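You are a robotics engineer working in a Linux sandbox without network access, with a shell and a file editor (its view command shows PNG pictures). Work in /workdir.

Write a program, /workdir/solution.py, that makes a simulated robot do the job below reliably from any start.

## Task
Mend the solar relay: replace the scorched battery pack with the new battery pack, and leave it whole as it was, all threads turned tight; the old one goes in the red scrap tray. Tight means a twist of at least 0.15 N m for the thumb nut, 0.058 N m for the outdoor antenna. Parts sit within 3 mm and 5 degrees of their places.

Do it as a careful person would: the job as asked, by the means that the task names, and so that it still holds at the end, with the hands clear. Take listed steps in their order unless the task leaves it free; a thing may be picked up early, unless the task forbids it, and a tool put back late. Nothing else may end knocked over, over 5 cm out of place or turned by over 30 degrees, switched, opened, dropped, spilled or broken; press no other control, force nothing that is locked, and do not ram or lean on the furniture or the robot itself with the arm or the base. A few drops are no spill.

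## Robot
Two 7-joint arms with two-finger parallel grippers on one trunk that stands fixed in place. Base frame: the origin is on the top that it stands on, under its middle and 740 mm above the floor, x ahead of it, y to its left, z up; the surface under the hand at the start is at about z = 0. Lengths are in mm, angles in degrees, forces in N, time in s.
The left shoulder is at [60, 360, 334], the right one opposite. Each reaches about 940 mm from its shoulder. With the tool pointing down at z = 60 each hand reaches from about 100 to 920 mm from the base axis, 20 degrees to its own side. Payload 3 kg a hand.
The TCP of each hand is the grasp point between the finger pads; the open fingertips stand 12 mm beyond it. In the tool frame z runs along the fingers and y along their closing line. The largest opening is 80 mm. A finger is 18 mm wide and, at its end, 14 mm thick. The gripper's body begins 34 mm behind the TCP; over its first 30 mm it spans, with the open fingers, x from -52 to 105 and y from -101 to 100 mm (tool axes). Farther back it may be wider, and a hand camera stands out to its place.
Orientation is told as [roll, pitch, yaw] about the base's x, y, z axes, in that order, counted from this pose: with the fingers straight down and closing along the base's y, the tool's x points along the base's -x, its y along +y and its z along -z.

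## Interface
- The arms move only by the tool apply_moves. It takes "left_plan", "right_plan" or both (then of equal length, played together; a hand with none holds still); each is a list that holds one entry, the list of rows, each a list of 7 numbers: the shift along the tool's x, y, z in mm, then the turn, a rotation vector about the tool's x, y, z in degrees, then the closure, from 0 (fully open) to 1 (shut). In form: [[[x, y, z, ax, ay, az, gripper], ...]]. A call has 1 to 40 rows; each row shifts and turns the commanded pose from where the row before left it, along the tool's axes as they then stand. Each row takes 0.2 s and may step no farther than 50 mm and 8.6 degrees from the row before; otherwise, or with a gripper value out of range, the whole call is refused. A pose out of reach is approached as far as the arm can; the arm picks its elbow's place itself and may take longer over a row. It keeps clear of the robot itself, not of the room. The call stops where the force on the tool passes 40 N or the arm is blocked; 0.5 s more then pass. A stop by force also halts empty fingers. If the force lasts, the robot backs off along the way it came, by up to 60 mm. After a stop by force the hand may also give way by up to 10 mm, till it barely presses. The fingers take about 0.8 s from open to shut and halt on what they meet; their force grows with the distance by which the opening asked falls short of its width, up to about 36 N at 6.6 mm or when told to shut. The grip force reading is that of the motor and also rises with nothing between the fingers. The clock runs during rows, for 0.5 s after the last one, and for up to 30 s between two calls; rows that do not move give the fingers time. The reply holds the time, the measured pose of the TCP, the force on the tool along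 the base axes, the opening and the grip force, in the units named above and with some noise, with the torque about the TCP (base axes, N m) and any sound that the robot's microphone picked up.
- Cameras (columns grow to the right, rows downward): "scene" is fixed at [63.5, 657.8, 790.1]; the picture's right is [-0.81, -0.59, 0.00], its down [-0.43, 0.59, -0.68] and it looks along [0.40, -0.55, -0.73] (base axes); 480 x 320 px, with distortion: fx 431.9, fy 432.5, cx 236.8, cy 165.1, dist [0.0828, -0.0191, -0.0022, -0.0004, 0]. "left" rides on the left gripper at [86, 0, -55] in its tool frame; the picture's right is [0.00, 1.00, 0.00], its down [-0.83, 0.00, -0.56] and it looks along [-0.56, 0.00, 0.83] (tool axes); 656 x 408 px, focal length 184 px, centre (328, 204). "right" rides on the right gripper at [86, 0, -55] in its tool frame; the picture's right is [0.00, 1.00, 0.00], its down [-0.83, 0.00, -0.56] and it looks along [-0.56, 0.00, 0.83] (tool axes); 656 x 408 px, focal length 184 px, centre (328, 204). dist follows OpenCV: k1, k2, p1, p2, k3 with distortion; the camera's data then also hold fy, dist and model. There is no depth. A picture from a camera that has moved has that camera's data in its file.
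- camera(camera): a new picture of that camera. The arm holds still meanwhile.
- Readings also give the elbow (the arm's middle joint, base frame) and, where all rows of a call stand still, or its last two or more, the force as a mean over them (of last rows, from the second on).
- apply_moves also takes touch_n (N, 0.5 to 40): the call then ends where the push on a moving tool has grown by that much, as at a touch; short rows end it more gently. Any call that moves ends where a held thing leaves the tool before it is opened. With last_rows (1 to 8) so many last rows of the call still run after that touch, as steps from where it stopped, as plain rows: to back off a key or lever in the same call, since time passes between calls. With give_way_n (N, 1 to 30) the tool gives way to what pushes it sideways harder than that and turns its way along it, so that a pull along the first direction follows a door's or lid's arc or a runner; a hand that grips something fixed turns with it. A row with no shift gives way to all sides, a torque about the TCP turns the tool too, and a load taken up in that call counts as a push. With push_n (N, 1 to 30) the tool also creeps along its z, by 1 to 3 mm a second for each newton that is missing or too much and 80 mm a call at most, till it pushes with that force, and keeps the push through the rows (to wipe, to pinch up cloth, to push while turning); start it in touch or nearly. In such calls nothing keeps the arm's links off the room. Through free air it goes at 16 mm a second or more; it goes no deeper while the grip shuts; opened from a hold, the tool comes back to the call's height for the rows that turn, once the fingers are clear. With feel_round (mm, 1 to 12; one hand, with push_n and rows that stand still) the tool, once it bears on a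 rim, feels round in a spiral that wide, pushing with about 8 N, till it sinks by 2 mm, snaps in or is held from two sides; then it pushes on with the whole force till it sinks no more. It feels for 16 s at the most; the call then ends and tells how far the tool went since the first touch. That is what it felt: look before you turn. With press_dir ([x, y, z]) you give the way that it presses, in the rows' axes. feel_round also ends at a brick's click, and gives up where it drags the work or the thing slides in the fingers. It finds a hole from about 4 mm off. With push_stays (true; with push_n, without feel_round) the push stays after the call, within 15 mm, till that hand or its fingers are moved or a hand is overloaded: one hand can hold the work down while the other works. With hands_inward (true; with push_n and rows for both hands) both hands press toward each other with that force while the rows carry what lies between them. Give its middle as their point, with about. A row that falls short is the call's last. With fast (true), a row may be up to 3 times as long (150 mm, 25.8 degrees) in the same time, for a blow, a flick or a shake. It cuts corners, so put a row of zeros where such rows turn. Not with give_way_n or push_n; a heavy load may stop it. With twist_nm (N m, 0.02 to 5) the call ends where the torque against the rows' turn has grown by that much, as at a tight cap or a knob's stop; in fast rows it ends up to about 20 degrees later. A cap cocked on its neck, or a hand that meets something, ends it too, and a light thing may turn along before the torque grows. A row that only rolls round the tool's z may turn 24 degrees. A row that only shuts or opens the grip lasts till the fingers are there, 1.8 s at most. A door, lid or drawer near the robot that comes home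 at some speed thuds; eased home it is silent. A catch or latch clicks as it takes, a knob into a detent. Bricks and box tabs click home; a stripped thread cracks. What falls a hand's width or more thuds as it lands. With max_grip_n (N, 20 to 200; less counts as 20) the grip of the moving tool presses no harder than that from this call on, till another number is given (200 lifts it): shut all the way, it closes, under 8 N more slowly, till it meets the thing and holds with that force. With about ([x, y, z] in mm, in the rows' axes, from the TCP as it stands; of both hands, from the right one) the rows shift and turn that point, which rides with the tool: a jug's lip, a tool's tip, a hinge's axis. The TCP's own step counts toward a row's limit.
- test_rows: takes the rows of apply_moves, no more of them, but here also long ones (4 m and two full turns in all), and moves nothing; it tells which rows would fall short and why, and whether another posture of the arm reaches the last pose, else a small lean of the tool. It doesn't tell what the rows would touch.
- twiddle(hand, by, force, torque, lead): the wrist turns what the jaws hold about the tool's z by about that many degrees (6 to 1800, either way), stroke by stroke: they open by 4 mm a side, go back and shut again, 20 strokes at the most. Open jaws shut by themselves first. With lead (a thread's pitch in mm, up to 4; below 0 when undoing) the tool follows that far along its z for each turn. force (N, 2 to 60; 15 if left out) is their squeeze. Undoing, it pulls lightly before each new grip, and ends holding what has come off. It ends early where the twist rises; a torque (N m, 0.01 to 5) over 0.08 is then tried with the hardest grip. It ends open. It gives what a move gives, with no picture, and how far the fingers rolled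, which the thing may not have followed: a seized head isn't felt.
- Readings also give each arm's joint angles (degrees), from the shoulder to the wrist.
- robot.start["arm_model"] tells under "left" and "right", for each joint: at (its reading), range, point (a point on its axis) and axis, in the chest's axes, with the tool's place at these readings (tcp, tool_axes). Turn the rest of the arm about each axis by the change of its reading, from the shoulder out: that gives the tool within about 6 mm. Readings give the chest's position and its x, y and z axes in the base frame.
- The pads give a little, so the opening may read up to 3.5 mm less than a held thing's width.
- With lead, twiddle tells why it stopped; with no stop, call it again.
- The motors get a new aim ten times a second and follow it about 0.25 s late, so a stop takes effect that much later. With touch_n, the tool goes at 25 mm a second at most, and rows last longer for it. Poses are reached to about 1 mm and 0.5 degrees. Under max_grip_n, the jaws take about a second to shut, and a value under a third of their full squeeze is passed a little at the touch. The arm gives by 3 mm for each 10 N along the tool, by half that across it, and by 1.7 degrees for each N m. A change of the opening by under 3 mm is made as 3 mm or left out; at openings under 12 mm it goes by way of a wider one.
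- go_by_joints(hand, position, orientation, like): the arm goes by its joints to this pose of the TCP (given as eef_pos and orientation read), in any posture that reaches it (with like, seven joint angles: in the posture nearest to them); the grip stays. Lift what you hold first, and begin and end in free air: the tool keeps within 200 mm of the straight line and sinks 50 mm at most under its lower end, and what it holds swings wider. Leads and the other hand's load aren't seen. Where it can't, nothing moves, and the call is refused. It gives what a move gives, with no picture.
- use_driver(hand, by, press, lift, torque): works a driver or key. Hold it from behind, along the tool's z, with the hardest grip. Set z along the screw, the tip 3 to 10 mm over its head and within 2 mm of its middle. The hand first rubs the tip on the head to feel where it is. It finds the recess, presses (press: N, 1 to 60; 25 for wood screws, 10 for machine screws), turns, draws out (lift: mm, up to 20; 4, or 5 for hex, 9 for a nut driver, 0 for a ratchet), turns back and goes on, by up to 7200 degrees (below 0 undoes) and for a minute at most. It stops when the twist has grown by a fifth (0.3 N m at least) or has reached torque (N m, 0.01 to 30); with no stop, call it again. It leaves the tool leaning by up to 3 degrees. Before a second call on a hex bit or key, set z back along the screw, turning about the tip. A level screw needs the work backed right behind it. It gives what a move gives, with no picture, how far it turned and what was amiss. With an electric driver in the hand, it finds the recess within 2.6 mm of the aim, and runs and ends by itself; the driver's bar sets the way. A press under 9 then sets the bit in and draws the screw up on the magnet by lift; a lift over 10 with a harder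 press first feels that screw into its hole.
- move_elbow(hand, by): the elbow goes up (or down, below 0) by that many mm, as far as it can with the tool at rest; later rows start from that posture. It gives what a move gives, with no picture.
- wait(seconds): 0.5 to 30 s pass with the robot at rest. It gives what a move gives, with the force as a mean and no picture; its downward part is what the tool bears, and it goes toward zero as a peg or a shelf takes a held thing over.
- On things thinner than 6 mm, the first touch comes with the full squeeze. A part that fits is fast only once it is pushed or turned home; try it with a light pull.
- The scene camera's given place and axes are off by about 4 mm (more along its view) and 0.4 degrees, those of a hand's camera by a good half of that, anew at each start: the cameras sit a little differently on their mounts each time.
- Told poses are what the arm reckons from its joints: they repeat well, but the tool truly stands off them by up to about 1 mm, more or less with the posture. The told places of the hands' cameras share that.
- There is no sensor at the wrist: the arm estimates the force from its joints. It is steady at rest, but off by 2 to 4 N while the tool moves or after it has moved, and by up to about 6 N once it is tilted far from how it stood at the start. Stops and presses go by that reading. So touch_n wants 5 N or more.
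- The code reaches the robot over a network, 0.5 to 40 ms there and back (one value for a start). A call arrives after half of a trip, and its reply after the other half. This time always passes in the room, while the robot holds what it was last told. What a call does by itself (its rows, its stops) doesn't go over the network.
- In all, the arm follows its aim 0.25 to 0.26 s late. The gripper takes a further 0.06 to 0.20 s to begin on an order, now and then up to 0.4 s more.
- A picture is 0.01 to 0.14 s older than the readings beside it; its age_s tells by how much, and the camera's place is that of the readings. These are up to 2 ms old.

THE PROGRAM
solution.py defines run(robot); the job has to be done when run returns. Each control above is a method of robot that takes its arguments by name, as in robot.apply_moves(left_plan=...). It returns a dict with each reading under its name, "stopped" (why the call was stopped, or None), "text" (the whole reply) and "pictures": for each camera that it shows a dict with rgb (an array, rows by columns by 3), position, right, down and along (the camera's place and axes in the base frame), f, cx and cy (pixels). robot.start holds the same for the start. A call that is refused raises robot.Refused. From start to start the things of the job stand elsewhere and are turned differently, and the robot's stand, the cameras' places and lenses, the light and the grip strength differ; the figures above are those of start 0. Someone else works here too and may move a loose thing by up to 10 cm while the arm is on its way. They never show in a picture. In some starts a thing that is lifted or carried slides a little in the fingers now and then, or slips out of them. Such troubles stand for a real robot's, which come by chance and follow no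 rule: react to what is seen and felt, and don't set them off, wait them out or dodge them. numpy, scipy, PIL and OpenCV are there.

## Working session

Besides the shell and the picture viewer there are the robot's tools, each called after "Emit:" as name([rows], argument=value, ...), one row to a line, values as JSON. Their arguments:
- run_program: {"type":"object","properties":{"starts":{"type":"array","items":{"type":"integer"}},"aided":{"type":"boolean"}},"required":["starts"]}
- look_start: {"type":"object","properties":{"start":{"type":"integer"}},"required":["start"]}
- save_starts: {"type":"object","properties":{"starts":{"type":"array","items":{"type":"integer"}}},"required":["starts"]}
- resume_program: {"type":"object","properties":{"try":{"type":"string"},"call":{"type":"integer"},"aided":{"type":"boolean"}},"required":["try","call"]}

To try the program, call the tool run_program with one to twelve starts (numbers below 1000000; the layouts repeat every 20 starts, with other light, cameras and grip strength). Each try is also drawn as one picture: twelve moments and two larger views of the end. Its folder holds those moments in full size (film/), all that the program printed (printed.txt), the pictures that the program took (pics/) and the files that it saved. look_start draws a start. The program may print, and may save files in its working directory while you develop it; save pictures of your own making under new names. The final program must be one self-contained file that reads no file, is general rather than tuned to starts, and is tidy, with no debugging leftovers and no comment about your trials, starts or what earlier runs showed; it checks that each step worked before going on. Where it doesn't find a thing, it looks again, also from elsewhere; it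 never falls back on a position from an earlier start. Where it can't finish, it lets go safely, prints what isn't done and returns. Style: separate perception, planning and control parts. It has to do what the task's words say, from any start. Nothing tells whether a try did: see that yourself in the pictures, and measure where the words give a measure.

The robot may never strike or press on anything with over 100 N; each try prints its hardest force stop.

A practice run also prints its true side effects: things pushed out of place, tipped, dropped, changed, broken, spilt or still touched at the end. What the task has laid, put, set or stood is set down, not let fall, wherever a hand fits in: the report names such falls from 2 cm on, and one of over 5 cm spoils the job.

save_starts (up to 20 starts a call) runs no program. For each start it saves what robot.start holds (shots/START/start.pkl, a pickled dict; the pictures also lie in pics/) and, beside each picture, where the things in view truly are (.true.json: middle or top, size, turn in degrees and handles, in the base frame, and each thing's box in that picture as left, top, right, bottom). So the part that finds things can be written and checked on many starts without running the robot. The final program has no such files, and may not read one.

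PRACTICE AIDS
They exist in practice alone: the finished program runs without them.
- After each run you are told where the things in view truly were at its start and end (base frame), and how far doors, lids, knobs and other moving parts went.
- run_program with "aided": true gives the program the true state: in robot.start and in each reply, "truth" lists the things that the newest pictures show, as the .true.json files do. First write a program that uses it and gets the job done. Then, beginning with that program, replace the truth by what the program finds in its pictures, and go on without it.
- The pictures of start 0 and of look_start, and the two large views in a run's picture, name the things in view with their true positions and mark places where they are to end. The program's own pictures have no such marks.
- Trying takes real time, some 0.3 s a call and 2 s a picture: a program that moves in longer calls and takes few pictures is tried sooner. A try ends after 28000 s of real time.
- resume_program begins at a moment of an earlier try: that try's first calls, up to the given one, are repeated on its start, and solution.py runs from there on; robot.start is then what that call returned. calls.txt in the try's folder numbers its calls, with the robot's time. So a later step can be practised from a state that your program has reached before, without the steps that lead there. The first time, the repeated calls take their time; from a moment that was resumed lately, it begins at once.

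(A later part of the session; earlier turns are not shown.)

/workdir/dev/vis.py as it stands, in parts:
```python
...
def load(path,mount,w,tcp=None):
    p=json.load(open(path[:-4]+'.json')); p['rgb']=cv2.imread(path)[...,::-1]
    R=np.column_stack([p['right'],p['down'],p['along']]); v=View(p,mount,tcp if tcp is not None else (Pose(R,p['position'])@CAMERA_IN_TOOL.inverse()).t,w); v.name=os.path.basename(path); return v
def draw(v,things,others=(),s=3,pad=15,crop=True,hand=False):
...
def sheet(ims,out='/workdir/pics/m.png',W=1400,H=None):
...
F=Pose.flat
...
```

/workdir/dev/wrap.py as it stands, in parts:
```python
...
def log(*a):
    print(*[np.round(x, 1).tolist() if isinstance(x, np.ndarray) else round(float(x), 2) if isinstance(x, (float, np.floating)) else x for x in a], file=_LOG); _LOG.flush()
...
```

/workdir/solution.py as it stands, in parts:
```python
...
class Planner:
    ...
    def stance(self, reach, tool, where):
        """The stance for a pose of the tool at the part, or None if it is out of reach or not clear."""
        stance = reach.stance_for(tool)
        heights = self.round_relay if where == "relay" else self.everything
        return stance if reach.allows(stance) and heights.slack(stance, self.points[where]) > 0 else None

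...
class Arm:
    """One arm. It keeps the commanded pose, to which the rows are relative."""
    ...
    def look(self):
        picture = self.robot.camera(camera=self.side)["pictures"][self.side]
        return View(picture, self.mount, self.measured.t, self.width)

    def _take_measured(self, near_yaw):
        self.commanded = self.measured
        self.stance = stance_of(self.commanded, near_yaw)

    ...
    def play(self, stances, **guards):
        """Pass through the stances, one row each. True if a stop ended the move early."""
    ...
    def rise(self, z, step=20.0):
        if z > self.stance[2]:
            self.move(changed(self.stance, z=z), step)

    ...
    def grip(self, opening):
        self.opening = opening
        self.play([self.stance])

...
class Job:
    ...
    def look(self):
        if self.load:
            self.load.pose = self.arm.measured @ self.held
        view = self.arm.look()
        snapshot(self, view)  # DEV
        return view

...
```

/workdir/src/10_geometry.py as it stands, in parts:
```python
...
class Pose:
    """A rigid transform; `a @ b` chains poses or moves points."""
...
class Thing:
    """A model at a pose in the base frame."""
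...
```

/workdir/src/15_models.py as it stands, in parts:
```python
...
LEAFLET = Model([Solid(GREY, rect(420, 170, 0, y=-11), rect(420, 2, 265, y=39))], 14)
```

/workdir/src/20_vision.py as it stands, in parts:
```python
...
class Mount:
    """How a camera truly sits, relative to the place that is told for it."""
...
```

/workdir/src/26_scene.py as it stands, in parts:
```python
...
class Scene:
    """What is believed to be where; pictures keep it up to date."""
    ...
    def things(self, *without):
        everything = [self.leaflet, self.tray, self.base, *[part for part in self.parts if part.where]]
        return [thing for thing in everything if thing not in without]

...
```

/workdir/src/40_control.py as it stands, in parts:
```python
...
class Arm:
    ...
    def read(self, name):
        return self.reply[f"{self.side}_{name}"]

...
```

Emit:
run_program(starts=[1,7,15], aided=true)

```text
start 1: the program ran to its end; ended at 440 s after 290 calls; force stops 0; side effects: re sleeve is still touched; picture: runs/024_start1/film.png
truly, at the start (base frame, mm): relay base middle [227.0, 111.0, 38.0], turned -117.0 degrees; solar cover middle [227.0, 111.0, 47.0], turned -117.0 degrees; new battery pack middle [385.0, 22.0, 10.0], turned -90.0 degrees; thumb nut middle [247.0, 150.0, 75.0], turned -117.0 degrees; thumb nut middle [207.0, 71.0, 75.0], turned -117.0 degrees; outdoor antenna middle [282.0, 161.0, 115.0], turned -117.0 degrees; red scrap tray top [351.0, -181.0, 4.0], turned -125.0 degrees; leaflet middle [623.0, 146.0, 133.0], turned -81.0 degrees; red scrap tray middle [351.0, -181.0, 12.0], turned -125.0 degrees
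truly, at the end (base frame, mm): relay base middle [226.0, 111.0, 38.0], turned -116.0 degrees; battery clamp middle [226.0, 111.0, 39.0], turned -116.0 degrees; short sleeve middle [246.0, 152.0, 93.0], turned -116.0 degrees; short sleeve middle [316.0, 68.0, 7.0], turned -90.0 degrees; radio board middle [203.0, -59.0, 6.0], turned 180.0 degrees; solar cover middle [333.0, 356.0, 37.0], turned -120.0 degrees; new battery pack middle [226.0, 111.0, 21.0], turned -116.0 degrees; thumb nut middle [365.0, 116.0, 8.0], turned 161.0 degrees; thumb nut middle [300.0, 4.0, 8.0], turned 147.0 degrees; outdoor antenna middle [90.0, 168.0, 48.0], turned 89.0 degrees; red scrap tray middle [351.0, -181.0, 12.0], turned -125.0 degrees; leaflet middle [623.0, 146.0, 133.0], turned -81.0 degrees
Not done: the sleeve does not go in.

start 7: the program ran to its end; ended at 189 s after 101 calls; force stops 1, the hardest at 68 N; side effects: re nut is still touched; picture: runs/024_start7/film.png
truly, at the start (base frame, mm): relay base middle [262.0, -135.0, 38.0], turned -112.0 degrees; solar cover middle [262.0, -135.0, 47.0], turned -112.0 degrees; new battery pack middle [338.0, 163.0, 10.0], turned 31.0 degrees; thumb nut middle [279.0, -94.0, 75.0], turned -112.0 degrees; thumb nut middle [246.0, -176.0, 75.0], turned -112.0 degrees; outdoor antenna middle [312.0, -80.0, 115.0], turned -112.0 degrees; red scrap tray top [227.0, -377.0, 4.0], turned -103.0 degrees; leaflet middle [559.0, -13.0, 133.0], turned -90.0 degrees; red scrap tray middle [227.0, -377.0, 12.0], turned -103.0 degrees
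truly, at the end (base frame, mm): relay base middle [270.0, -130.0, 38.0], turned -105.0 degrees; solar cover middle [270.0, -130.0, 47.0], turned -105.0 degrees; new battery pack middle [338.0, 163.0, 10.0], turned 31.0 degrees; thumb nut middle [282.0, -88.0, 75.0], turned -105.0 degrees; thumb nut middle [159.0, -110.0, 8.0], turned -122.0 degrees; outdoor antenna middle [380.0, -192.0, 48.0], turned 85.0 degrees; red scrap tray top [227.0, -377.0, 4.0], turned -103.0 degrees; red scrap tray middle [227.0, -377.0, 12.0], turned -103.0 degrees; leaflet middle [559.0, -13.0, 133.0], turned -90.0 degrees
Not done: the left arm cannot get where it should.

start 15: the program ran to its end; ended at 382 s after 237 calls; force stops 0; side effects: re pack old is still touched; picture: runs/024_start15/film.png
truly, at the start (base frame, mm): relay base middle [319.0, 29.0, 38.0], turned -82.0 degrees; solar cover middle [319.0, 29.0, 47.0], turned -82.0 degrees; new battery pack middle [445.0, 34.0, 10.0], turned 46.0 degrees; thumb nut middle [312.0, 73.0, 75.0], turned -82.0 degrees; thumb nut middle [325.0, -14.0, 75.0], turned -82.0 degrees; outdoor antenna middle [334.0, 102.0, 115.0], turned -82.0 degrees; red scrap tray top [533.0, -307.0, 4.0], turned -121.0 degrees; leaflet middle [610.0, 44.0, 133.0], turned -92.0 degrees; red scrap tray middle [533.0, -307.0, 12.0], turned -121.0 degrees
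truly, at the end (base frame, mm): relay base middle [325.0, 41.0, 38.0], turned -71.0 degrees; short sleeve middle [348.0, 197.0, 7.0], turned -60.0 degrees; short sleeve middle [220.0, 53.0, 7.0], turned -150.0 degrees; radio board middle [251.0, 228.0, 6.0], turned -80.0 degrees; solar cover middle [332.0, -188.0, 37.0], turned -20.0 degrees; new battery pack middle [445.0, 34.0, 10.0], turned 46.0 degrees; thumb nut middle [187.0, 101.0, 8.0], turned 73.0 degrees; outdoor antenna middle [203.0, -9.0, 48.0], turned 122.0 degrees; scorched battery pack middle [531.0, -306.0, 42.0], turned -121.0 degrees; red scrap tray middle [533.0, -307.0, 12.0], turned -121.0 degrees; leaflet middle [610.0, 44.0, 133.0], turned -92.0 degrees
Not done: the tray is not where it was.
```

```bash
cd /workdir; sed -n 16,62p runs/024_start1/log.txt | cut -c1-200; echo ......; grep -v '^#' runs/024_start1/log.txt | tail -n +14 | cut -c1-150
```

```text
#13 pic 4
#14 ap r 26.1 227.2 110.6 204.8 | -0.1 -0.1 160.4 F -0.7 -0.4 0.5 T -0.07 w 80.1 J -89
#15 pic 5
#16 ap r 29.4 227.4 110.6 299.4 | 0.0 0.1 70.2 F -1.1 0.8 -0.3 T 0.16 w 80.1 J -2
#17 pic 6
#18 ap r 32.6 227.4 110.7 205.4 | 0.0 -0.2 -19.7 F -1.5 0.9 -0.5 T -0.11 w 80.1 J 91
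#19 pic 7
calibrate 0.85 [0.9, -1.2, -6.8, 0.0, 0.0, 0.0]
===== antenna table
#20 ap r 34.4 281.9 161.7 182.4 | -0.1 0.0 -29.9 F -2.5 0.0 -0.4 T -0.03 w 22.4 J 98
#21 pic 8
   follow cover q 0.85 e 0.91 n 327 moved [0.0, -0.1, -0.0] 0.0 tilt 0.0 ERR [-0.1, -0.4, 0.5] 0.1 tilt 0
#22 ap r 35.4 281.7 161.7 182.6 | 0.0 0.0 -29.9 F -2.5 0.0 -0.4 T -0.03 w 22.4 J 98
#23 ap r 37.7 281.2 161.8 137.7 | -0.1 0.0 -29.9 F -1.0 1.1 1.8 T 0.12 w 22.4 J 99 touch=7
#24 pic 9
   follow cover q 0.82 e 0.87 n 325 moved [-0.2, 0.2, -0.0] -0.0 tilt 0.0 ERR [-0.3, -0.1, 0.5] 0.1 tilt 0
#25 ap r 38.9 281.1 161.7 137.9 | 0.0 0.0 -29.9 F -1.3 0.64 2.12 T 0.12 w 9.7 J 99
#26 ap r 40.5 281.1 161.5 137.9 | 0.0 0.0 -5.1 F -2.6 1.8 2.1 T 0.07 w 9.7 J 76
#27 pic 10
   follow cover q 0.76 e 0.83 n 278 moved [-0.0, -0.0, -0.0] -0.0 tilt 0.0 ERR [-0.3, -0.2, 0.5] 0.1 tilt 0
#28 ap r 43.6 282.1 161.6 138.6 | 0.1 0.1 -106.0 F -0.6 0.8 0.1 T 0.08 w 9.7 J -162
#29 ap r 44.6 282.1 161.6 138.6 | 0.1 0.1 -106.0 F -1.16 1.02 0.05 T 0.1 w 21.6 J -162
#30 ap r 47.7 282.2 161.6 138.9 | 0.1 0.1 -30.5 F -2.3 0.8 0.8 T -0.06 w 21.6 J 100
#31 ap r 48.6 282.0 161.2 138.9 | 0.1 0.1 -30.3 F -2.69 -0.26 0.81 T -0.09 w 9.5 J 99
#32 ap r 51.8 281.6 161.4 139.7 | 0.2 0.1 -106.0 F -0.7 1.4 -0.6 T -0.01 w 9.5 J -162
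#33 ap r 52.7 281.6 161.4 139.6 | 0.2 0.1 -106.1 F -0.76 1.42 -0.53 T -0.02 w 21.6 J -162
#34 ap r 55.8 281.8 161.6 139.2 | -0.1 0.1 -30.7 F -1.1 -0.2 0.8 T 0.03 w 21.6 J 100
#35 ap r 56.8 281.7 161.4 139.4 | -0.1 0.1 -30.1 F -0.8 -0.78 1.29 T 0.03 w 9.7 J 99
#36 ap r 59.9 281.7 161.8 140.0 | 0.1 0.0 -105.8 F -1.7 1.1 0.8 T -0.03 w 9.7 J -163
#37 ap r 60.8 281.6 161.7 139.9 | 0.2 0.1 -105.9 F -1.06 1.18 0.32 T -0.04 w 21.8 J -163
#38 ap r 64.0 282.1 161.7 140.2 | 0.1 0.2 -30.7 F -0.6 0.4 1.1 T -0.04 w 21.8 J 99
#39 ap r 64.9 281.9 161.5 140.2 | 0.1 0.2 -30.1 F -1.5 -0.38 1.68 T -0.06 w 9.5 J 99
#40 ap r 68.0 281.5 161.6 141.0 | -0.1 -0.1 -106.0 F -0.5 2.3 2.1 T 0.1 w 9.5 J -163
#41 ap r 69.0 281.4 161.6 141.0 | -0.1 -0.1 -106.0 F -0.5 2.86 0.09 T 0.12 w 21.6 J -163
#42 ap r 72.1 281.7 161.8 140.6 | 0.1 0.2 -30.5 F 0.0 1.6 0.9 T -0.01 w 21.6 J 100
#43 ap r 73.0 281.7 161.8 140.5 | 0.1 0.2 -30.3 F 0.31 1.2 0.78 T 0.01 w 9.7 J 99
#44 ap r 74.8 281.4 161.7 140.6 | 0.1 0.1 101.3 F -1.9 1.0 1.7 T 0.02 w 9.7 J -24
#45 ap r 76.1 281.6 161.4 147.0 | 0.0 0.1 101.3 F -2.6 1.8 0.1 T -0.06 w 9.7 J -25
#46 pic 11
   flat cover q 0.78 e 0.85 n 271 moved [0.4, -0.0, -0.4] 0.1 tilt 0.1 ERR [0.1, -0.2, 0.1] 0.2 tilt 0
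#47 ap r 77.1 281.2 161.6 158.4 | 0.1 0.1 101.3 F -1.2 0.3 0.6 T -0.08 w 9.7 J -25
#48 ap r 79.7 91.4 164.2 96.0 | 0.1 0.3 119.9 F 0.5 0.0 0.7 T 0.04 w 9.7 J -17
#49 pic 12
   held antenna q 0.91 e 0.95 n 38 moved [2.0, -3.2, 5.0] 0.0 tilt 2.7 ERR [0.5, -1.4, 4.9] - tilt 0
   in hand [3.9, -0.2, 66.1] [0.1, -0.0, -2.4]
#50 ap r 80.8 91.7 165.1 96.1 | 0.2 -2.5 119.9 F -0.9 1.4 -0.7 T -0.04 w 9.7 J -18
#51 ap r 82.7 91.4 165.5 70.8 | 0.1 -2.5 119.9 F -1.2 -0.6 3.0 T -0.01 w 9.7 J -16 touch=5 stopped in row 7 (right hand): TOUCH
......
===== thumb nut table
   follow cover q 0.7 e 0.76 n 254 moved [0.2, -0.2, -0.0] 0.1 tilt 0.0 ERR [-0.1, -0.3, 0.5] 0.2 tilt 0
   follow cover q 0.46 e 0.52 n 221 moved [-0.3, 0.1, -0.0] -0.1 tilt 0.0 ERR [-0.4, -0.2, 0.5] 0.1 tilt 0
   follow cover q 0.56 e 0.61 n 184 moved [-0.0, -0.4, -0.0] 0.2 tilt 0.0 ERR [-0.5, -0.6, 0.5] 0.3 tilt 0
   flat cover q 0.79 e 0.89 n 130 moved [0.2, 0.9, 0.1] 0.3 tilt 0.3 ERR [0.5, 0.3, 0.6] -0.4 tilt 0
   held thumb nut q 0.73 e 0.86 n 22 moved [-0.4, 0.7, -1.4] -0.0 tilt 1.0 ERR [-0.1, 1.0, -1.3] - tilt 0
   in hand [-0.8, -0.0, 15.9] [0.0, -0.6, 0.9]
   touch True -1.05
   follow thumb nut q 0.56 e 0.74 n 35 moved [0.5, -1.0, -0.0] -1.6 tilt 0.0 ERR [0.5, -1.0, -0.0] - tilt 0
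===== thumb nut table
   follow cover q 0.71 e 0.77 n 226 moved [-0.5, 0.6, -0.0] 0.6 tilt 0.0 ERR [0.0, 0.0, 0.5] -0.1 tilt 0
   follow cover q 0.56 e 0.6 n 196 moved [-0.2, -0.1, -0.0] 0.1 tilt 0.0 ERR [-0.2, -0.1, 0.5] -0.1 tilt 0
  weak relay 0.47
   follow cover q 0.47 e 0.51 n 198 moved [0.7, 1.1, -0.0] 0.5 tilt 0.0 ERR [0.5, 1.0, 0.5] -0.5 tilt 0
   flat cover q 0.7 e 0.75 n 146 moved [0.2, -1.1, -0.1] 0.9 tilt 0.5 ERR [0.4, 0.1, 0.4] 0.4 tilt 0
   held thumb nut q 0.71 e 0.86 n 22 moved [-0.6, 0.6, -1.6] -0.0 tilt 0.8 ERR [-0.7, 0.8, -1.6] - tilt 0
   in hand [-0.9, -0.0, 16.1] [0.1, -0.6, 0.8]
   touch True -0.97
   follow thumb nut q 0.57 e 0.79 n 38 moved [1.3, -0.9, -0.0] 2.8 tilt 0.0 ERR [0.3, -0.9, -0.0] - tilt 0
===== cover table
   follow cover q 0.72 e 0.77 n 206 moved [-0.4, -1.2, -0.0] 0.9 tilt 0.0 ERR [0.1, -0.2, 0.5] 0.4 tilt 0
   follow cover q 0.44 e 0.47 n 173 moved [-0.1, 0.1, -0.0] -0.0 tilt 0.0 ERR [0.1, -0.1, 0.5] 0.4 tilt 0
   held cover q 0.84 e 0.86 n 180 moved [0.2, -0.1, -0.2] 0.1 tilt 0.2 ERR [-0.3, 0.1, -0.6] 0.3 tilt 0
   in hand [0.2, 0.0, 71.2] [-90.0, 0.0, -0.2]
   touch True -0.73
   follow cover q 0.87 e 0.92 n 209 moved [0.8, 0.2, -0.0] 0.2 tilt 0.0 ERR [-0.2, 0.2, 0.5] 0.2 tilt 0
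===== board table
   follow relay q 0.87 e 0.93 n 365 moved [0.2, -0.2, 0.0] -0.0 tilt 0.0 ERR [0.2, -0.4, 0.0] 0.4 tilt 0
   follow relay q 0.83 e 0.88 n 293 moved [-0.1, 0.0, -0.0] -0.0 tilt 0.0 ERR [0.1, -0.4, -0.0] 0.3 tilt 0
   held board q 0.84 e 0.88 n 84 moved [0.1, -0.1, -0.6] 0.0 tilt 0.6 ERR [0.5, -0.0, -0.5] 0.3 tilt 0
   in hand [-0.1, -0.1, 15.9] [-179.9, 0.3, -0.3]
   touch True -0.63
   follow board q 0.92 e 0.98 n 132 moved [-0.7, 0.5, -0.0] -0.1 tilt 0.0 ERR [0.3, -0.5, -0.0] -0.1 tilt 0
===== sleeve table
   follow relay q 0.68 e 0.77 n 400 moved [-0.0, 0.0, 0.0] 0.1 tilt 0.0 ERR [0.1, -0.3, 0.0] 0.4 tilt 0
   follow relay q 0.67 e 0.75 n 265 moved [-0.3, -0.6, 0.0] 0.0 tilt 0.0 ERR [-0.2, -1.0, 0.0] 0.4 tilt 0
   held sleeve q 0.67 e 0.86 n 22 moved [-0.0, 0.8, -0.9] 0.0 tilt 2.5 ERR [-0.0, 0.5, -1.0] - tilt 0
   in hand [-0.9, 0.0, 15.4] [0.0, 0.1, 2.4]
   touch True -0.99
   follow sleeve q 0.79 e 0.88 n 42 moved [0.3, -1.0, 0.0] -12.8 tilt 0.0 ERR [0.3, -1.0, 0.0] - tilt 0
===== sleeve table
   follow relay q 0.83 e 0.89 n 383 moved [0.4, 0.8, 0.0] -0.1 tilt 0.0 ERR [0.2, -0.2, 0.0] 0.3 tilt 0
   follow relay q 0.8 e 0.84 n 332 moved [-0.2, -0.2, -0.0] -0.0 tilt 0.0 ERR [0.0, -0.3, -0.0] 0.3 tilt 0
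   held sleeve q 0.72 e 0.86 n 21 moved [-0.1, 0.0, -0.5] -0.0 tilt 1.8 ERR [-0.5, 0.3, -1.0] - tilt 0
   in hand [0.1, 0.1, 15.0] [0.1, 0.0, 2.0]
   touch True -0.14
   follow sleeve q 0.7 e 0.83 n 42 moved [0.7, 0.2, -0.0] -4.9 tilt 0.0 ERR [-0.3, -0.8, -0.0] - tilt 0
===== clamp table
   follow relay q 0.82 e 0.88 n 390 moved [0.2, -0.1, 0.0] 0.0 tilt 0.0 ERR [0.2, -0.5, 0.0] 0.3 tilt 0
   follow relay q 0.71 e 0.79 n 307 moved [-0.2, 0.1, -0.0] -0.0 tilt 0.0 ERR [-0.0, -0.4, -0.0] 0.3 tilt 0
   held clamp q 0.84 e 0.86 n 66 moved [0.3, -1.0, -2.0] -0.0 tilt 0.1 ERR [0.6, -0.8, 0.2] -0.2 tilt 0
   in hand [1.0, -0.1, 19.3] [-179.9, -0.0, -0.2]
   touch True 0.4
   follow clamp q 0.87 e 0.89 n 108 moved [-0.4, 0.9, 0.0] -0.2 tilt 0.0 ERR [0.6, -1.1, -0.5] -0.2 tilt 0
===== old pack tray
   follow relay q 0.81 e 0.92 n 323 moved [0.1, -0.0, 0.0] 0.0 tilt 0.0 ERR [0.0, -0.5, 0.0] 0.3 tilt 0
   follow relay q 0.63 e 0.69 n 240 moved [0.1, -0.0, -0.0] -0.0 tilt 0.0 ERR [0.1, -0.5, -0.0] 0.3 tilt 0
   held old pack q 0.61 e 0.91 n 56 moved [0.0, -0.2, -0.9] -0.0 tilt 0.4 ERR [-0.4, -0.1, -1.4] 0.3 tilt 0
   in hand [0.2, -0.1, 24.3] [-179.9, -0.2, -0.5]
  weak tray 0.35
   follow tray q 0.6 e 0.62 n 53 moved [1.8, 4.2, 0.0] -11.5 tilt 0.0 ERR [1.5, 4.6, 0.0] 0.5 tilt 0
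   touch True -0.78
   follow old pack q 0.52 e 0.85 n 84 moved [-0.3, 0.2, -0.0] 0.2 tilt 0.0 ERR [0.2, -0.2, -0.0] -0.3 tilt 0
===== new pack relay
  other way 0.43
   follow new pack q 0.75 e 0.91 n 142 moved [0.1, -0.2, -0.0] 0.0 tilt 0.0 ERR [0.6, -0.3, -0.0] -0.4 tilt 0
  other way 0.37
   follow new pack q 0.65 e 0.81 n 142 moved [-0.3, -0.3, -0.0] 0.1 tilt 0.0 ERR [0.3, -0.5, -0.0] -0.3 tilt 0
   held new pack q 0.86 e 0.95 n 114 moved [-0.1, -0.5, -1.3] 0.2 tilt 0.9 ERR [-0.3, -0.3, -0.8] -0.2 tilt 0
   in hand [0.5, -0.1, 24.7] [179.9, 0.0, -0.6]
   follow relay q 0.85 e 0.88 n 214 moved [-0.4, -0.3, 0.0] -0.0 tilt 0.0 ERR [-0.3, 0.2, 0.0] 0.3 tilt 0
   touch True 0.62 [-0.2, 0.6, 0.6]
   follow relay q 0.88 e 0.95 n 402 moved [0.0, 0.4, 0.0] -0.0 tilt 0.0 ERR [-0.3, -0.4, 0.0] 0.3 tilt 0
   seated new pack q 0.88 e 0.98 n 133 moved [-0.2, 0.9, -0.1] 0.1 tilt 1.1 ERR [-0.3, 0.4, -1.2] 0.5 tilt 0
===== clamp relay
   follow clamp q 0.87 e 0.89 n 108 moved [0.1, 0.0, -0.0] -0.0 tilt 0.0 ERR [0.7, -1.1, -0.5] -0.3 tilt 0
   follow clamp q 0.76 e 0.81 n 108 moved [-0.0, 0.0, -0.0] 0.1 tilt 0.0 ERR [0.7, -1.0, -0.5] -0.2 tilt 0
   held clamp q 0.82 e 0.86 n 64 moved [0.1, -0.1, -0.0] 0.1 tilt 0.3 ERR [-0.8, -0.5, -0.4] 0.4 tilt 0
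   in hand [0.1, -0.1, 17.3] [-180.0, 0.0, -0.3]
   follow relay q 0.82 e 0.91 n 279 moved [0.1, -0.1, 0.0] -0.0 tilt 0.0 ERR [-0.2, -0.6, 0.0] 0.3 tilt 0
   touch True 1.09 [-0.0, 0.3, 1.1]
   follow relay q 0.85 e 0.9 n 410 moved [0.1, 0.4, 0.0] 0.1 tilt 0.0 ERR [-0.1, -0.2, 0.0] 0.4 tilt 0
   seated clamp q 0.78 e 0.86 n 99 moved [-0.2, 0.0, 2.1] -0.0 tilt 0.5 ERR [-0.3, -0.1, 0.6] 0.3 tilt 0
===== sleeve relay
   follow sleeve q 0.82 e 0.91 n 35 moved [0.2, 0.5, 0.0] -9.5 tilt 0.0 ERR [-0.1, -0.3, 0.0] - tilt 0
   follow sleeve q 0.74 e 0.86 n 42 moved [-0.7, -1.1, -0.0] -5.6 tilt 0.0 ERR [-0.8, -1.4, -0.0] - tilt 0
   held sleeve q 0.81 e 0.94 n 16 moved [-0.5, -1.2, 0.6] -0.0 tilt 5.0 ERR [-0.7, -1.5, 1.2] - tilt 0
   in hand [1.3, -0.1, 13.9] [-0.0, 0.4, 5.1]
   follow relay q 0.86 e 0.92 n 408 moved [0.2, 0.0, 0.0] -0.0 tilt 0.0 ERR [0.0, -0.2, 0.0] 0.3 tilt 0
   touch True 40.63 [-0.3, -0.3, 40.6]
   held sleeve q 0.81 e 0.94 n 16 moved [-0.0, -0.1, 0.3] 0.1 tilt 0.7 ERR [-0.7, -1.7, 1.2] - tilt 5
   in hand [1.4, -0.1, 13.6] [0.0, 0.8, 5.9]
   follow relay q 0.89 e 0.95 n 419 moved [-0.1, -0.1, 0.0] 0.0 tilt 0.0 ERR [-0.1, -0.3, 0.0] 0.3 tilt 0
   touch True 41.1 [-0.3, -0.1, 41.1]
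   held sleeve q 0.86 e 1.0 n 16 moved [-0.1, -0.1, 0.1] 0.0 tilt 0.3 ERR [-1.0, -2.5, 1.9] - tilt 6
   in hand [1.5, -0.1, 13.5] [-0.0, 1.1, 6.1]
   follow relay q 0.85 e 0.94 n 429 moved [-0.3, -0.1, 0.0] -0.0 tilt 0.0 ERR [-0.3, -0.4, 0.0] 0.3 tilt 0
   touch True 42.23 [-0.0, 0.6, 42.2]
   held sleeve q 0.86 e 1.0 n 16 moved [-0.0, -0.0, -0.0] 0.0 tilt 0.5 ERR [-0.6, -1.6, 1.6] - tilt 6
   in hand [1.5, -0.0, 13.5] [0.1, 1.3, 5.9]
   follow relay q 0.88 e 0.95 n 434 moved [0.3, 0.1, 0.0] 0.0 tilt 0.0 ERR [-0.1, -0.4, 0.0] 0.3 tilt 0
   touch True 40.88 [-0.7, -0.5, 40.9]
TROUBLE the sleeve does not go in
```

```bash
cd /workdir && tail -22 runs/024_start7/log.txt | cut -c1-260; echo; grep -A22 "new pack relay" runs/024_start1/log.txt | tail -12 | cut -c1-200;  grep "^#" runs/024_start1/log.txt | grep -E "heard|16 " | grep -E "heard|touch=16" | cut -c1-250; echo; grep -v '^#' runs/024_start15/log.txt | cut -c1-130 | grep -E "====|follow (cover|relay)|flat|tray|hand" | awk '{print}' | head -60
```

```text
#82 ap l 151.2 257.7 -171.8 86.1 | -0.1 0.0 103.1 F -0.4 0.3 -1.7 T 0.0 w 32.5 J -166
#83 ap l 152.1 258.5 -172.6 86.1 | -0.2 0.0 103.6 F -0.29 -0.35 -1.19 T -0.04 w 24.0 J -166
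#84 ap l 155.2 258.1 -172.2 86.9 | 0.1 0.0 27.7 F -1.4 1.8 2.6 T 0.01 w 24.0 J 86
#85 ap l 156.1 258.2 -172.2 85.8 | 0.0 0.0 27.7 F -0.36 1.12 0.38 T 0.08 w 32.0 J 86
#86 ap l 159.2 258.0 -172.3 85.9 | -0.1 -0.1 102.9 F 0.4 0.4 -1.7 T 0.03 w 32.0 J -166
#87 ap l 160.1 258.4 -172.3 85.8 | -0.1 -0.1 103.5 F 0.91 -0.3 -1.74 T -0.01 w 24.5 J -166
#88 ap l 163.2 258.1 -172.3 87.1 | -0.2 0.0 27.8 F -0.2 -0.3 -0.2 T 0.09 w 24.5 J 86
#89 ap l 164.4 258.1 -172.3 87.0 | -0.2 0.1 27.3 F -0.62 -0.18 -0.35 T 0.11 w 32.5 J 86
#90 ap l 167.5 257.7 -172.7 87.6 | 0.0 0.2 102.9 F -0.2 -0.2 -1.8 T 0.02 w 32.5 J -167
#91 ap l 168.4 258.4 -172.2 87.4 | 0.1 0.2 103.4 F 0.74 -0.23 -1.65 T -0.07 w 24.1 J -167
#92 ap l 171.5 258.3 -172.4 88.1 | -0.2 0.0 27.7 F 0.0 0.4 -1.5 T 0.04 w 24.0 J 87
#93 ap l 172.4 258.4 -172.4 88.0 | -0.2 0.0 27.6 F 0.12 0.23 -1.8 T 0.08 w 32.0 J 86
#94 ap l 175.5 258.0 -172.4 88.0 | -0.1 -0.1 102.9 F -1.8 0.0 -1.9 T 0.08 w 32.0 J -167
#95 ap l 176.6 258.0 -172.2 87.9 | -0.1 0.0 103.5 F -1.82 -0.07 -1.35 T 0.1 w 24.5 J -166
#96 ap l 178.1 258.0 -172.4 88.1 | 0.0 0.0 -148.6 F -0.6 -0.2 -1.4 T -0.01 w 24.5 J -70
#97 ap l 179.4 258.2 -172.3 94.3 | 0.0 -0.1 -148.7 F -1.3 1.3 -1.5 T -0.05 w 24.5 J -71
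#98 pic 17
   flat cover q 0.59 e 0.66 n 201 moved [0.5, -0.2, -0.2] 0.2 tilt 0.6 ERR [-0.2, 0.1, 0.3] -0.0 tilt 0
#99 ap l 180.4 258.0 -172.0 102.2 | -0.1 -0.1 -148.6 F -0.7 -0.3 -3.0 T 0.03 w 24.5 J -71
#100 ap l 185.8 158.9 -108.6 449.9 | 0.0 -0.1 -27.9 F -0.6 0.1 -1.4 T -0.04 w 24.5 J 51 left hand out of reach, approached as far as the arm can: row 24 (row 24: the arm would meet the other arm; short by 13.0 mm and 0.0 degrees)
#101 ap l 189.4 159.1 -109.9 12.8 | 0.3 0.1 -28.1 F -1.2 1.3 1.4 T 0.07 w 24.5 J 29 stops so far: 1, the hardest at 68 N stopped in row 12 (left hand): the force on the tool passed its limit at 68 N (the readings are from after the stop); the commanded pose is
TROUBLE the left arm cannot get where it should

#247 ap r 386.9 225.8 111.2 111.9 | 0.0 0.2 64.6 F -0.8 0.1 0.8 T 0.09 w 37.4 J 19
#248 pic 52
   held new pack q 0.86 e 0.95 n 114 moved [-0.1, -0.5, -1.3] 0.2 tilt 0.9 ERR [-0.3, -0.3, -0.8] -0.2 tilt 0
   in hand [0.5, -0.1, 24.7] [179.9, 0.0, -0.6]
   follow relay q 0.85 e 0.88 n 214 moved [-0.4, -0.3, 0.0] -0.0 tilt 0.0 ERR [-0.3, 0.2, 0.0] 0.3 tilt 0
#249 ap r 387.9 225.6 110.2 106.7 | -0.2 -0.6 64.2 F -2.2 0.9 0.5 T 0.1 w 37.4 J 21
#250 ap r 393.1 225.5 111.1 35.3 | -0.2 -0.6 64.2 F 0.4 0.0 1.4 T 0.01 w 37.4 J 29 touch=6 stopped in row 23 (right hand): TOUCH
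   touch True 0.62 [-0.2, 0.6, 0.6]
#251 ap r 395.0 225.7 111.4 35.2 | -0.2 -0.5 64.2 F -0.5 -0.5 3.1 T 0.0 w 37.4 J 29 touch=16 stopped in row 7 (right hand): TOUCH
#252 ap r 395.9 225.7 111.3 35.1 | -0.2 -0.5 64.2 F -1.03 -0.33 1.17 T -0.01 w 53.5 J 29
#253 ap r 397.9 225.3 110.7 100.5 | -0.2 -0.5 64.2 F -1.6 0.7 -1.1 T -0.22 w 53.5 J 22
#254 pic 53
#233 ap r 367.1 225.7 111.0 111.0 | 0.2 0.1 64.4 F -0.6 -0.6 -1.6 T -0.17 w 37.4 J 20 heard: pop
#251 ap r 395.0 225.7 111.4 35.2 | -0.2 -0.5 64.2 F -0.5 -0.5 3.1 T 0.0 w 37.4 J 29 touch=16 stopped in row 7 (right hand): TOUCH

survey tray [0.46, 0.1, 0.09, 0.09]
===== antenna table
   follow cover q 0.87 e 0.93 n 319 moved [8.8, 10.5, -0.0] 0.0 tilt 0.0 ERR [0.4, 0.4, 0.5] 0.0 tilt 0
   follow cover q 0.84 e 0.9 n 306 moved [0.2, 0.2, 0.0] -0.1 tilt 0.0 ERR [0.6, 0.6, 0.5] -0.1 tilt 0
   follow cover q 0.84 e 0.89 n 285 moved [-0.3, 0.1, -0.0] 0.1 tilt 0.0 ERR [0.2, 0.7, 0.5] 0.0 tilt 0
   follow cover q 0.86 e 0.89 n 301 moved [0.2, 0.1, -0.0] -0.3 tilt 0.0 ERR [0.4, -0.2, 0.5] 0.7 tilt 0
   flat cover q 0.83 e 0.89 n 169 moved [-0.1, 0.4, -0.1] 0.3 tilt 0.1 ERR [0.3, -0.9, 0.4] -0.1 tilt 0
   in hand [2.3, 0.3, 70.1] [0.1, 0.0, -2.4]
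===== thumb nut table
   follow cover q 0.77 e 0.83 n 237 moved [-0.3, 0.2, -0.0] 0.4 tilt 0.0 ERR [0.1, -1.0, 0.5] 0.1 tilt 0
   follow cover q 0.41 e 0.46 n 185 moved [0.1, 0.5, -0.0] -0.1 tilt 0.0 ERR [0.2, -0.6, 0.5] 0.0 tilt 0
   follow cover q 0.5 e 0.56 n 195 moved [-0.1, 0.1, -0.0] -0.0 tilt 0.0 ERR [0.1, -0.5, 0.5] 0.0 tilt 0
   flat cover q 0.81 e 0.87 n 134 moved [-1.4, -0.6, -0.4] 0.9 tilt 0.4 ERR [-0.2, -0.9, 0.1] -0.1 tilt 0
   in hand [-0.6, 0.2, 16.0] [0.1, -0.4, 0.7]
===== thumb nut table
   follow cover q 0.82 e 0.88 n 212 moved [-1.0, -0.0, -0.0] 1.1 tilt 0.0 ERR [0.1, -0.5, 0.5] 0.1 tilt 0
   follow cover q 0.56 e 0.62 n 117 moved [0.4, -0.4, -0.0] 0.0 tilt 0.0 ERR [0.6, -0.9, 0.5] 0.1 tilt 0
   follow cover q 0.71 e 0.76 n 167 moved [-0.1, 0.5, -0.0] -0.2 tilt 0.0 ERR [0.4, -0.4, 0.5] -0.1 tilt 0
   flat cover q 0.74 e 0.78 n 134 moved [-0.4, 0.4, -0.5] 0.7 tilt 0.0 ERR [0.1, 0.0, 0.0] 0.6 tilt 0
   in hand [-0.9, 0.3, 15.6] [0.0, 0.2, 0.5]
===== cover table
   follow cover q 0.81 e 0.85 n 207 moved [-0.0, 0.5, -0.0] 0.6 tilt 0.0 ERR [0.4, 0.1, 0.5] 0.5 tilt 0
   follow cover q 0.55 e 0.59 n 165 moved [-0.3, 0.6, -0.0] -0.2 tilt 0.0 ERR [0.1, 0.6, 0.5] 0.3 tilt 0
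   in hand [0.1, 0.0, 71.7] [89.9, -0.1, -0.5]
   follow cover q 0.93 e 0.98 n 207 moved [0.1, 0.3, -0.0] 0.1 tilt 0.0 ERR [0.1, 0.3, 0.5] 0.1 tilt 0
===== board table
   follow relay q 0.79 e 0.88 n 368 moved [0.1, -1.1, 0.0] 0.2 tilt 0.0 ERR [0.2, -0.5, 0.0] 0.5 tilt 0
   follow relay q 0.69 e 0.77 n 290 moved [0.1, -0.1, -0.0] -0.1 tilt 0.0 ERR [0.3, -0.5, -0.0] 0.4 tilt 0
   in hand [-0.6, 0.3, 15.7] [179.7, -0.1, -0.4]
===== sleeve table
   follow relay q 0.7 e 0.8 n 399 moved [-0.1, 0.5, 0.0] -0.1 tilt 0.0 ERR [0.2, 0.0, 0.0] 0.3 tilt 0
   follow relay q 0.54 e 0.62 n 288 moved [0.3, -0.8, -0.0] -0.0 tilt 0.0 ERR [0.4, -0.8, -0.0] 0.3 tilt 0
   in hand [0.1, 0.3, 14.6] [0.0, 0.0, 1.6]
===== sleeve table
   follow relay q 0.75 e 0.79 n 366 moved [-0.4, 0.9, 0.0] 0.1 tilt 0.0 ERR [0.1, 0.1, 0.0] 0.4 tilt 0
   follow relay q 0.52 e 0.56 n 312 moved [-0.1, -0.1, -0.0] 0.0 tilt 0.0 ERR [-0.0, 0.1, -0.0] 0.4 tilt 0
   in hand [-0.2, 0.2, 15.1] [0.0, 0.2, 1.6]
===== clamp table
   follow relay q 0.74 e 0.8 n 389 moved [-0.1, -0.6, 0.0] 0.0 tilt 0.0 ERR [-0.1, -0.5, 0.0] 0.4 tilt 0
   follow relay q 0.62 e 0.68 n 294 moved [0.3, 0.1, -0.0] -0.1 tilt 0.0 ERR [0.2, -0.4, -0.0] 0.4 tilt 0
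   in hand [0.1, 0.3, 17.7] [179.5, -0.1, -0.3]
===== old pack tray
   follow relay q 0.76 e 0.87 n 317 moved [-0.6, 0.2, 0.0] 0.3 tilt 0.0 ERR [0.6, -1.2, 0.0] -0.4 tilt 0
   follow relay q 0.6 e 0.65 n 248 moved [0.1, -0.2, -0.0] 0.1 tilt 0.0 ERR [0.7, -1.4, -0.0] -0.3 tilt 0
   in hand [0.2, 0.4, 23.9] [179.4, -0.1, -0.5]
  weak tray 0.27
   follow tray q 0.27 e 0.3 n 53 moved [2.2, -0.6, -0.0] -1.2 tilt 0.0 ERR [-0.1, -0.5, -0.0] -1.4 tilt 0
TROUBLE the tray is not where it was
```

```bash
cd /workdir && sed -n 248,254p runs/024_start1/calls.txt | cut -c1-150; python3 - <<'EOF'
import pickle
for s in (7,15):
    P=pickle.load(open(f'runs/024_start{s}/pics.pkl','rb'))
    for i,p in enumerate(P[:14]):
        print(s,i,p['n'],p['pos'],[(t['centre'][:2],t['yaw']) for t in p['truth'] if t['name']=='relay base'])
P=pickle.load(open(f'runs/024_start1/pics.pkl','rb'))
last=None
for i,p in enumerate(P):
    o=[(t['name'][:9],t['centre'][2],t['tilt'],t['foot_top_z']) for t in p['truth'] if 'centre' in t and abs(t['centre'][0]-226)<30 and abs(t['centre'][1]-111)<50 and t['name'][:5] not in('relay','thumb','solar')]
    if o!=last and i>20: print(i,o)
    last=o
EOF
grep -B3 -A3 "moved \[8.8" runs/024_start15/log.txt | cut -c1-200
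```

```text
248 386.9 s camera
249 387.9 s apply_moves
250 393.1 s apply_moves
251 395.0 s apply_moves
252 395.9 s apply_moves
253 397.9 s apply_moves
254 397.9 s camera
7 0 5 [399.9, -119.4, 339.9] [([262.0, -135.0], -112.0)]
7 1 7 [399.6, 0.5, 340.3] [([262.0, -135.0], -112.0)]
7 2 9 [399.9, 149.8, 340.0] [([262.0, -135.0], -112.0)]
7 3 11 [329.5, -0.2, 340.1] [([262.0, -135.0], -112.0)]
7 4 14 [262.3, -134.9, 300.2] [([262.0, -135.0], -112.0)]
7 5 16 [262.1, -134.3, 205.2] [([262.0, -135.0], -112.0)]
7 6 18 [261.8, -134.3, 300.4] [([262.0, -135.0], -112.0)]
7 7 20 [262.1, -134.5, 205.3] [([262.0, -135.0], -112.0)]
7 8 22 [312.0, -79.8, 182.5] [([270.0, -130.0], -105.0)]
7 9 25 [312.9, -68.6, 138.2] [([270.0, -130.0], -105.0)]
7 10 28 [312.8, -68.6, 138.3] [([270.0, -130.0], -105.0)]
7 11 47 [312.8, -68.5, 146.9] [([270.0, -130.0], -105.0)]
7 12 50 [380.1, -188.3, 96.0] [([270.0, -130.0], -105.0)]
7 13 55 [379.7, -188.2, 130.3] [([270.0, -130.0], -105.0)]
15 0 5 [400.1, -119.6, 340.2] [([319.0, 29.0], -82.0)]
15 1 7 [399.4, 0.3, 340.4] [([319.0, 29.0], -82.0)]
15 2 9 [400.0, 150.2, 340.4] [([319.0, 29.0], -82.0)]
15 3 11 [330.0, 0.0, 340.0] [([319.0, 29.0], -82.0)]
15 4 13 [318.5, 28.7, 300.7] [([319.0, 29.0], -82.0)]
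15 5 15 [318.5, 29.1, 206.0] [([319.0, 29.0], -82.0)]
15 6 17 [318.0, 29.2, 300.3] [([319.0, 29.0], -82.0)]
15 7 19 [318.2, 29.3, 205.3] [([319.0, 29.0], -82.0)]
15 8 21 [334.2, 101.8, 183.4] [([327.0, 39.0], -73.0)]
15 9 23 [332.0, 114.6, 183.6] [([327.0, 39.0], -73.0)]
15 10 26 [332.2, 114.8, 138.3] [([327.0, 39.0], -73.0)]
15 11 29 [332.0, 114.0, 138.1] [([327.0, 40.0], -74.0)]
15 12 48 [331.9, 114.9, 148.2] [([327.0, 41.0], -73.0)]
15 13 51 [204.4, -12.1, 96.5] [([327.0, 41.0], -73.0)]
28 [('battery c', 38.0, 0, [30.0, 45.0]), ('short sle', 41.0, 0, [34.0, 48.0]), ('radio boa', 54.0, 0, [48.0, 61.0]), ('scorched ', 20.0, 0, [10.0, 30.0])]
30 [('battery c', 38.0, 0, [30.0, 45.0]), ('radio boa', 54.0, 0, [48.0, 61.0])]
31 [('battery c', 38.0, 0, [30.0, 45.0]), ('short sle', 41.0, 0, [34.0, 48.0]), ('radio boa', 54.0, 0, [48.0, 61.0])]
32 [('battery c', 38.0, 0, [30.0, 45.0]), ('short sle', 41.0, 0, [34.0, 48.0]), ('short sle', 41.0, 0, [34.0, 48.0]), ('scorched ', 20.0, 0, [10.0, 30.0])]
36 [('battery c', 38.0, 0, [30.0, 45.0]), ('short sle', 41.0, 0, [34.0, 48.0]), ('scorched ', 20.0, 0, [10.0, 30.0])]
37 [('battery c', 38.0, 0, [30.0, 45.0]), ('scorched ', 20.0, 0, [10.0, 30.0])]
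38 [('battery c', 38.0, 0, [30.0, 45.0]), ('short sle', 41.0, 0, [34.0, 48.0]), ('scorched ', 20.0, 0, [10.0, 30.0])]
40 [('battery c', 38.0, 0, [30.0, 45.0]), ('scorched ', 20.0, 0, [10.0, 30.0])]
44 [('scorched ', 20.0, 0, [10.0, 30.0])]
48 []
52 [('new batte', 98.0, 0, [88.0, 108.0])]
53 [('new batte', 21.0, 0, [11.0, 31.0])]
56 [('battery c', 96.0, 0, [88.0, 104.0]), ('new batte', 21.0, 0, [11.0, 31.0])]
57 [('battery c', 39.0, 0, [31.0, 46.0]), ('new batte', 21.0, 0, [11.0, 31.0])]
59 [('new batte', 21.0, 0, [11.0, 31.0])]
60 [('battery c', 39.0, 0, [31.0, 46.0]), ('short sle', 94.0, 0, [87.0, 101.0]), ('new batte', 21.0, 0, [11.0, 31.0])]
61 [('battery c', 39.0, 0, [31.0, 46.0]), ('short sle', 94.0, 5, [86.0, 102.0]), ('new batte', 21.0, 0, [11.0, 31.0])]
62 [('battery c', 39.0, 0, [31.0, 46.0]), ('short sle', 93.0, 6, [86.0, 101.0]), ('new batte', 21.0, 0, [11.0, 31.0])]
63 [('battery c', 39.0, 0, [31.0, 46.0]), ('short sle', 93.0, 6, [85.0, 101.0]), ('new batte', 21.0, 0, [11.0, 31.0])]
#20 ap r 35.2 334.2 101.8 183.4 | 0.1 0.1 -37.7 F 1.4 -2.2 0.9 T -0.22 w 21.7 J 101
#21 pic 8
  weak antenna 0.05
   follow cover q 0.87 e 0.93 n 319 moved [8.8, 10.5, -0.0] 0.0 tilt 0.0 ERR [0.4, 0.4, 0.5] 0.0 tilt 0
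RETRY antenna
#22 ap r 37.0 332.0 114.6 183.6 | 0.1 0.2 -36.8 F 0.9 -0.8 0.4 T -0.04 w 21.7 J 102
#23 pic 9
```

```bash
cd /workdir && cat > dev/s3.py <<'EOF'
def run(robot):
    a=Arm(robot,'right'); a.opening=0
    def tz():
        a.look(); log('   T',[(t['centre'],t['tilt'],t['foot_top_z']) for t in PROXY.truth if 'new batt' in t['name']])
    tz()
    for f in (12,16,20,25,30):
        a.play([a.stance]*8,push_n=f); a._take_measured(a.stance[3]); tz()
    a.grip(54); a.rise(100); tz()
EOF
cat src/[0-4]*.py dev/s3.py dev/wrap.py > solution.py
```

```text
(no output)
```

Emit:
resume_program(try="runs/024_start1", call=250, aided=true)

```text
start 1: the program crashed; ended at 407 s after 13 calls; force stops 0; side effects: none; picture: runs/025_start1/film.png
truly, at the start (base frame, mm): relay base middle [227.0, 111.0, 38.0], turned -117.0 degrees; solar cover middle [227.0, 111.0, 47.0], turned -117.0 degrees; new battery pack middle [385.0, 22.0, 10.0], turned -90.0 degrees; thumb nut middle [247.0, 150.0, 75.0], turned -117.0 degrees; thumb nut middle [207.0, 71.0, 75.0], turned -117.0 degrees; outdoor antenna middle [282.0, 161.0, 115.0], turned -117.0 degrees; red scrap tray top [351.0, -181.0, 4.0], turned -125.0 degrees; leaflet middle [623.0, 146.0, 133.0], turned -81.0 degrees; red scrap tray middle [351.0, -181.0, 12.0], turned -125.0 degrees
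truly, at the end (base frame, mm): relay base middle [225.0, 110.0, 38.0], turned -116.0 degrees; battery clamp middle [427.0, 182.0, 8.0], turned -80.0 degrees; short sleeve middle [365.0, 181.0, 7.0], turned -120.0 degrees; short sleeve middle [316.0, 68.0, 7.0], turned -90.0 degrees; radio board middle [203.0, -59.0, 6.0], turned 180.0 degrees; solar cover middle [333.0, 356.0, 37.0], turned -120.0 degrees; new battery pack middle [225.0, 110.0, 20.0], turned -116.0 degrees; thumb nut middle [365.0, 116.0, 8.0], turned 161.0 degrees; thumb nut middle [300.0, 4.0, 8.0], turned 147.0 degrees; outdoor antenna middle [90.0, 168.0, 48.0], turned 89.0 degrees; scorched battery pack middle [352.0, -176.0, 14.0], turned -124.0 degrees; red scrap tray top [351.0, -181.0, 4.0], turned -125.0 degrees; red scrap tray middle [351.0, -181.0, 12.0], turned -125.0 degrees; leaflet middle [623.0, 146.0, 133.0], turned -81.0 degrees
Traceback (most recent call last):
  File "solution.py", line 1210, in run
    _run(PROXY)
    ~~~~^^^^^^^
  File "solution.py", line 1165, in run
    a.grip(54); a.rise(100); tz()
                ~~~~~~^^^^^
  File "solution.py", line 1110, in rise
    self.move(changed(self.stance, z=z), step)
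    ~~~~~~~~~^^^^^^^^^^^^^^^^^^^^^^^^^^^^^^^^^
  File "solution.py", line 1106, in move
    self.travel(between(self.stance, goal, step))
    ~~~~~~~~~~~^^^^^^^^^^^^^^^^^^^^^^^^^^^^^^^^^^
  File "solution.py", line 1103, in travel
    raise Trouble(f"the {self.side} arm cannot get where it should")
<run_path>.Trouble: the right arm cannot get where it should
```

```bash
cd /workdir && cat runs/025_start1/log.txt | cut -c1-330 | head -22
```

```text
#1 pic 0
   T [([225.0, 111.0, 21.0], 0, [11.0, 32.0])]
#2 ap r 395.3 225.7 111.3 35.1 | -0.2 -0.4 64.2 F -1.1 -3.1 10.28 T 0.03 w 37.4 J 29 push_=12
#3 pic 1
   T [([226.0, 111.0, 21.0], 0, [11.0, 31.0])]
#4 ap r 397.5 225.7 111.3 35.0 | -0.2 -0.5 64.2 F -1.72 -4.85 14.74 T 0.03 w 37.4 J 29 push_=16
#5 pic 2
   T [([226.0, 111.0, 21.0], 0, [11.0, 31.0])]
#6 ap r 399.7 225.9 111.0 34.1 | -0.2 -0.5 64.2 F -2.59 -5.93 18.05 T 0.1 w 37.4 J 29 push_=20 heard: snap
#7 pic 3
   T [([226.0, 111.0, 20.0], 0, [10.0, 30.0])]
#8 ap r 401.9 225.9 111.0 34.1 | -0.2 -0.5 64.2 F -3.43 -7.87 23.67 T 0.11 w 37.4 J 29 push_=25
#9 pic 4
   T [([226.0, 111.0, 20.0], 0, [10.0, 30.0])]
#10 ap r 404.1 225.9 111.0 34.1 | -0.2 -0.6 64.2 F -3.98 -9.84 28.73 T 0.11 w 37.4 J 29 push_=30
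#11 pic 5
   T [([226.0, 111.0, 20.0], 0, [10.0, 30.0])]
#12 ap r 405.9 225.4 110.6 34.0 | -0.2 -0.7 64.2 F -1.04 0.23 1.68 T 0.02 w 53.5 J 29
#13 ap r 407.5 225.8 110.8 89.3 | -0.2 -0.7 64.2 F -2.6 1.0 1.2 T -0.18 w 53.5 J 23
Traceback (most recent call last):
  File "solution.py", line 1210, in run
    _run(PROXY)
```

```bash
cd /workdir && cat >> dev/vis.py <<'EOF'
def state(d,i):
    """view i of a run with the believed scene before it was used"""
    P=pickle.load(open(d+'/pics.pkl','rb')); fs=sorted(f for f in glob.glob(d+'/pics/*.png') if not os.path.basename(f).startswith('000'))
    fs.sort(key=lambda f:int(os.path.basename(f).split('_')[0])); p=P[i]; m=Mount(); m.error=Pose(*p['mount']); m.known=True
    v=load(fs[i],m,p['w'],p['pos']); v.truth=p['truth']; sc=Scene()
    sc.base.pose=Pose(*p['base']); sc.tray.pose=Pose(*p['tray']); sc.leaflet=p['leaflet'] and Thing('leaflet',LEAFLET,Pose(*p['leaflet']))
    for q,(w,R,t) in zip(sc.parts,p['parts']): q.where=w; q.pose=Pose(R,t)
    return v,sc
def held_views(d):
    P=pickle.load(open(d+'/pics.pkl','rb'))
    return [(i,[w for w,_,_ in p['parts']].index('hand')) for i,p in enumerate(P) if 'parts' in p and 'hand' in [w for w,_,_ in p['parts']]]
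EOF
cat > dev/t7.py <<'EOF'
exec(open('dev/vis.py').read())
ims=[]
for s,ks in ((1,(0,1,5,6)),(15,(0,5))):
    d=f'runs/024_start{s}'; seen=set()
    for i,k in held_views(d):
        if k in ks and (k not in seen or k==6 and len(ims)<5):
            seen.add(k); v,sc=state(d,i); p=sc.parts[k]; ims.append(draw(v,[p],sc.things(p),s=8,pad=8))
v,sc=state('runs/024_start15',[i for i,k in held_views('runs/024_start15') if k==8][0]); t=[t for t in v.truth if 'tray' in t['name'] and 'centre' in t][0]; sc.tray.pose=F(*t['centre'][:2],0,t['yaw'])
sheet(ims,H=380); a=cv2.imread('pics/m.png'); b=draw(v,[sc.tray],sc.things(sc.tray),s=3,pad=8)[...,::-1]
sheet([a[...,::-1],b[...,::-1]])
EOF
python3 dev/t7.py
```

```text
(no output)
```

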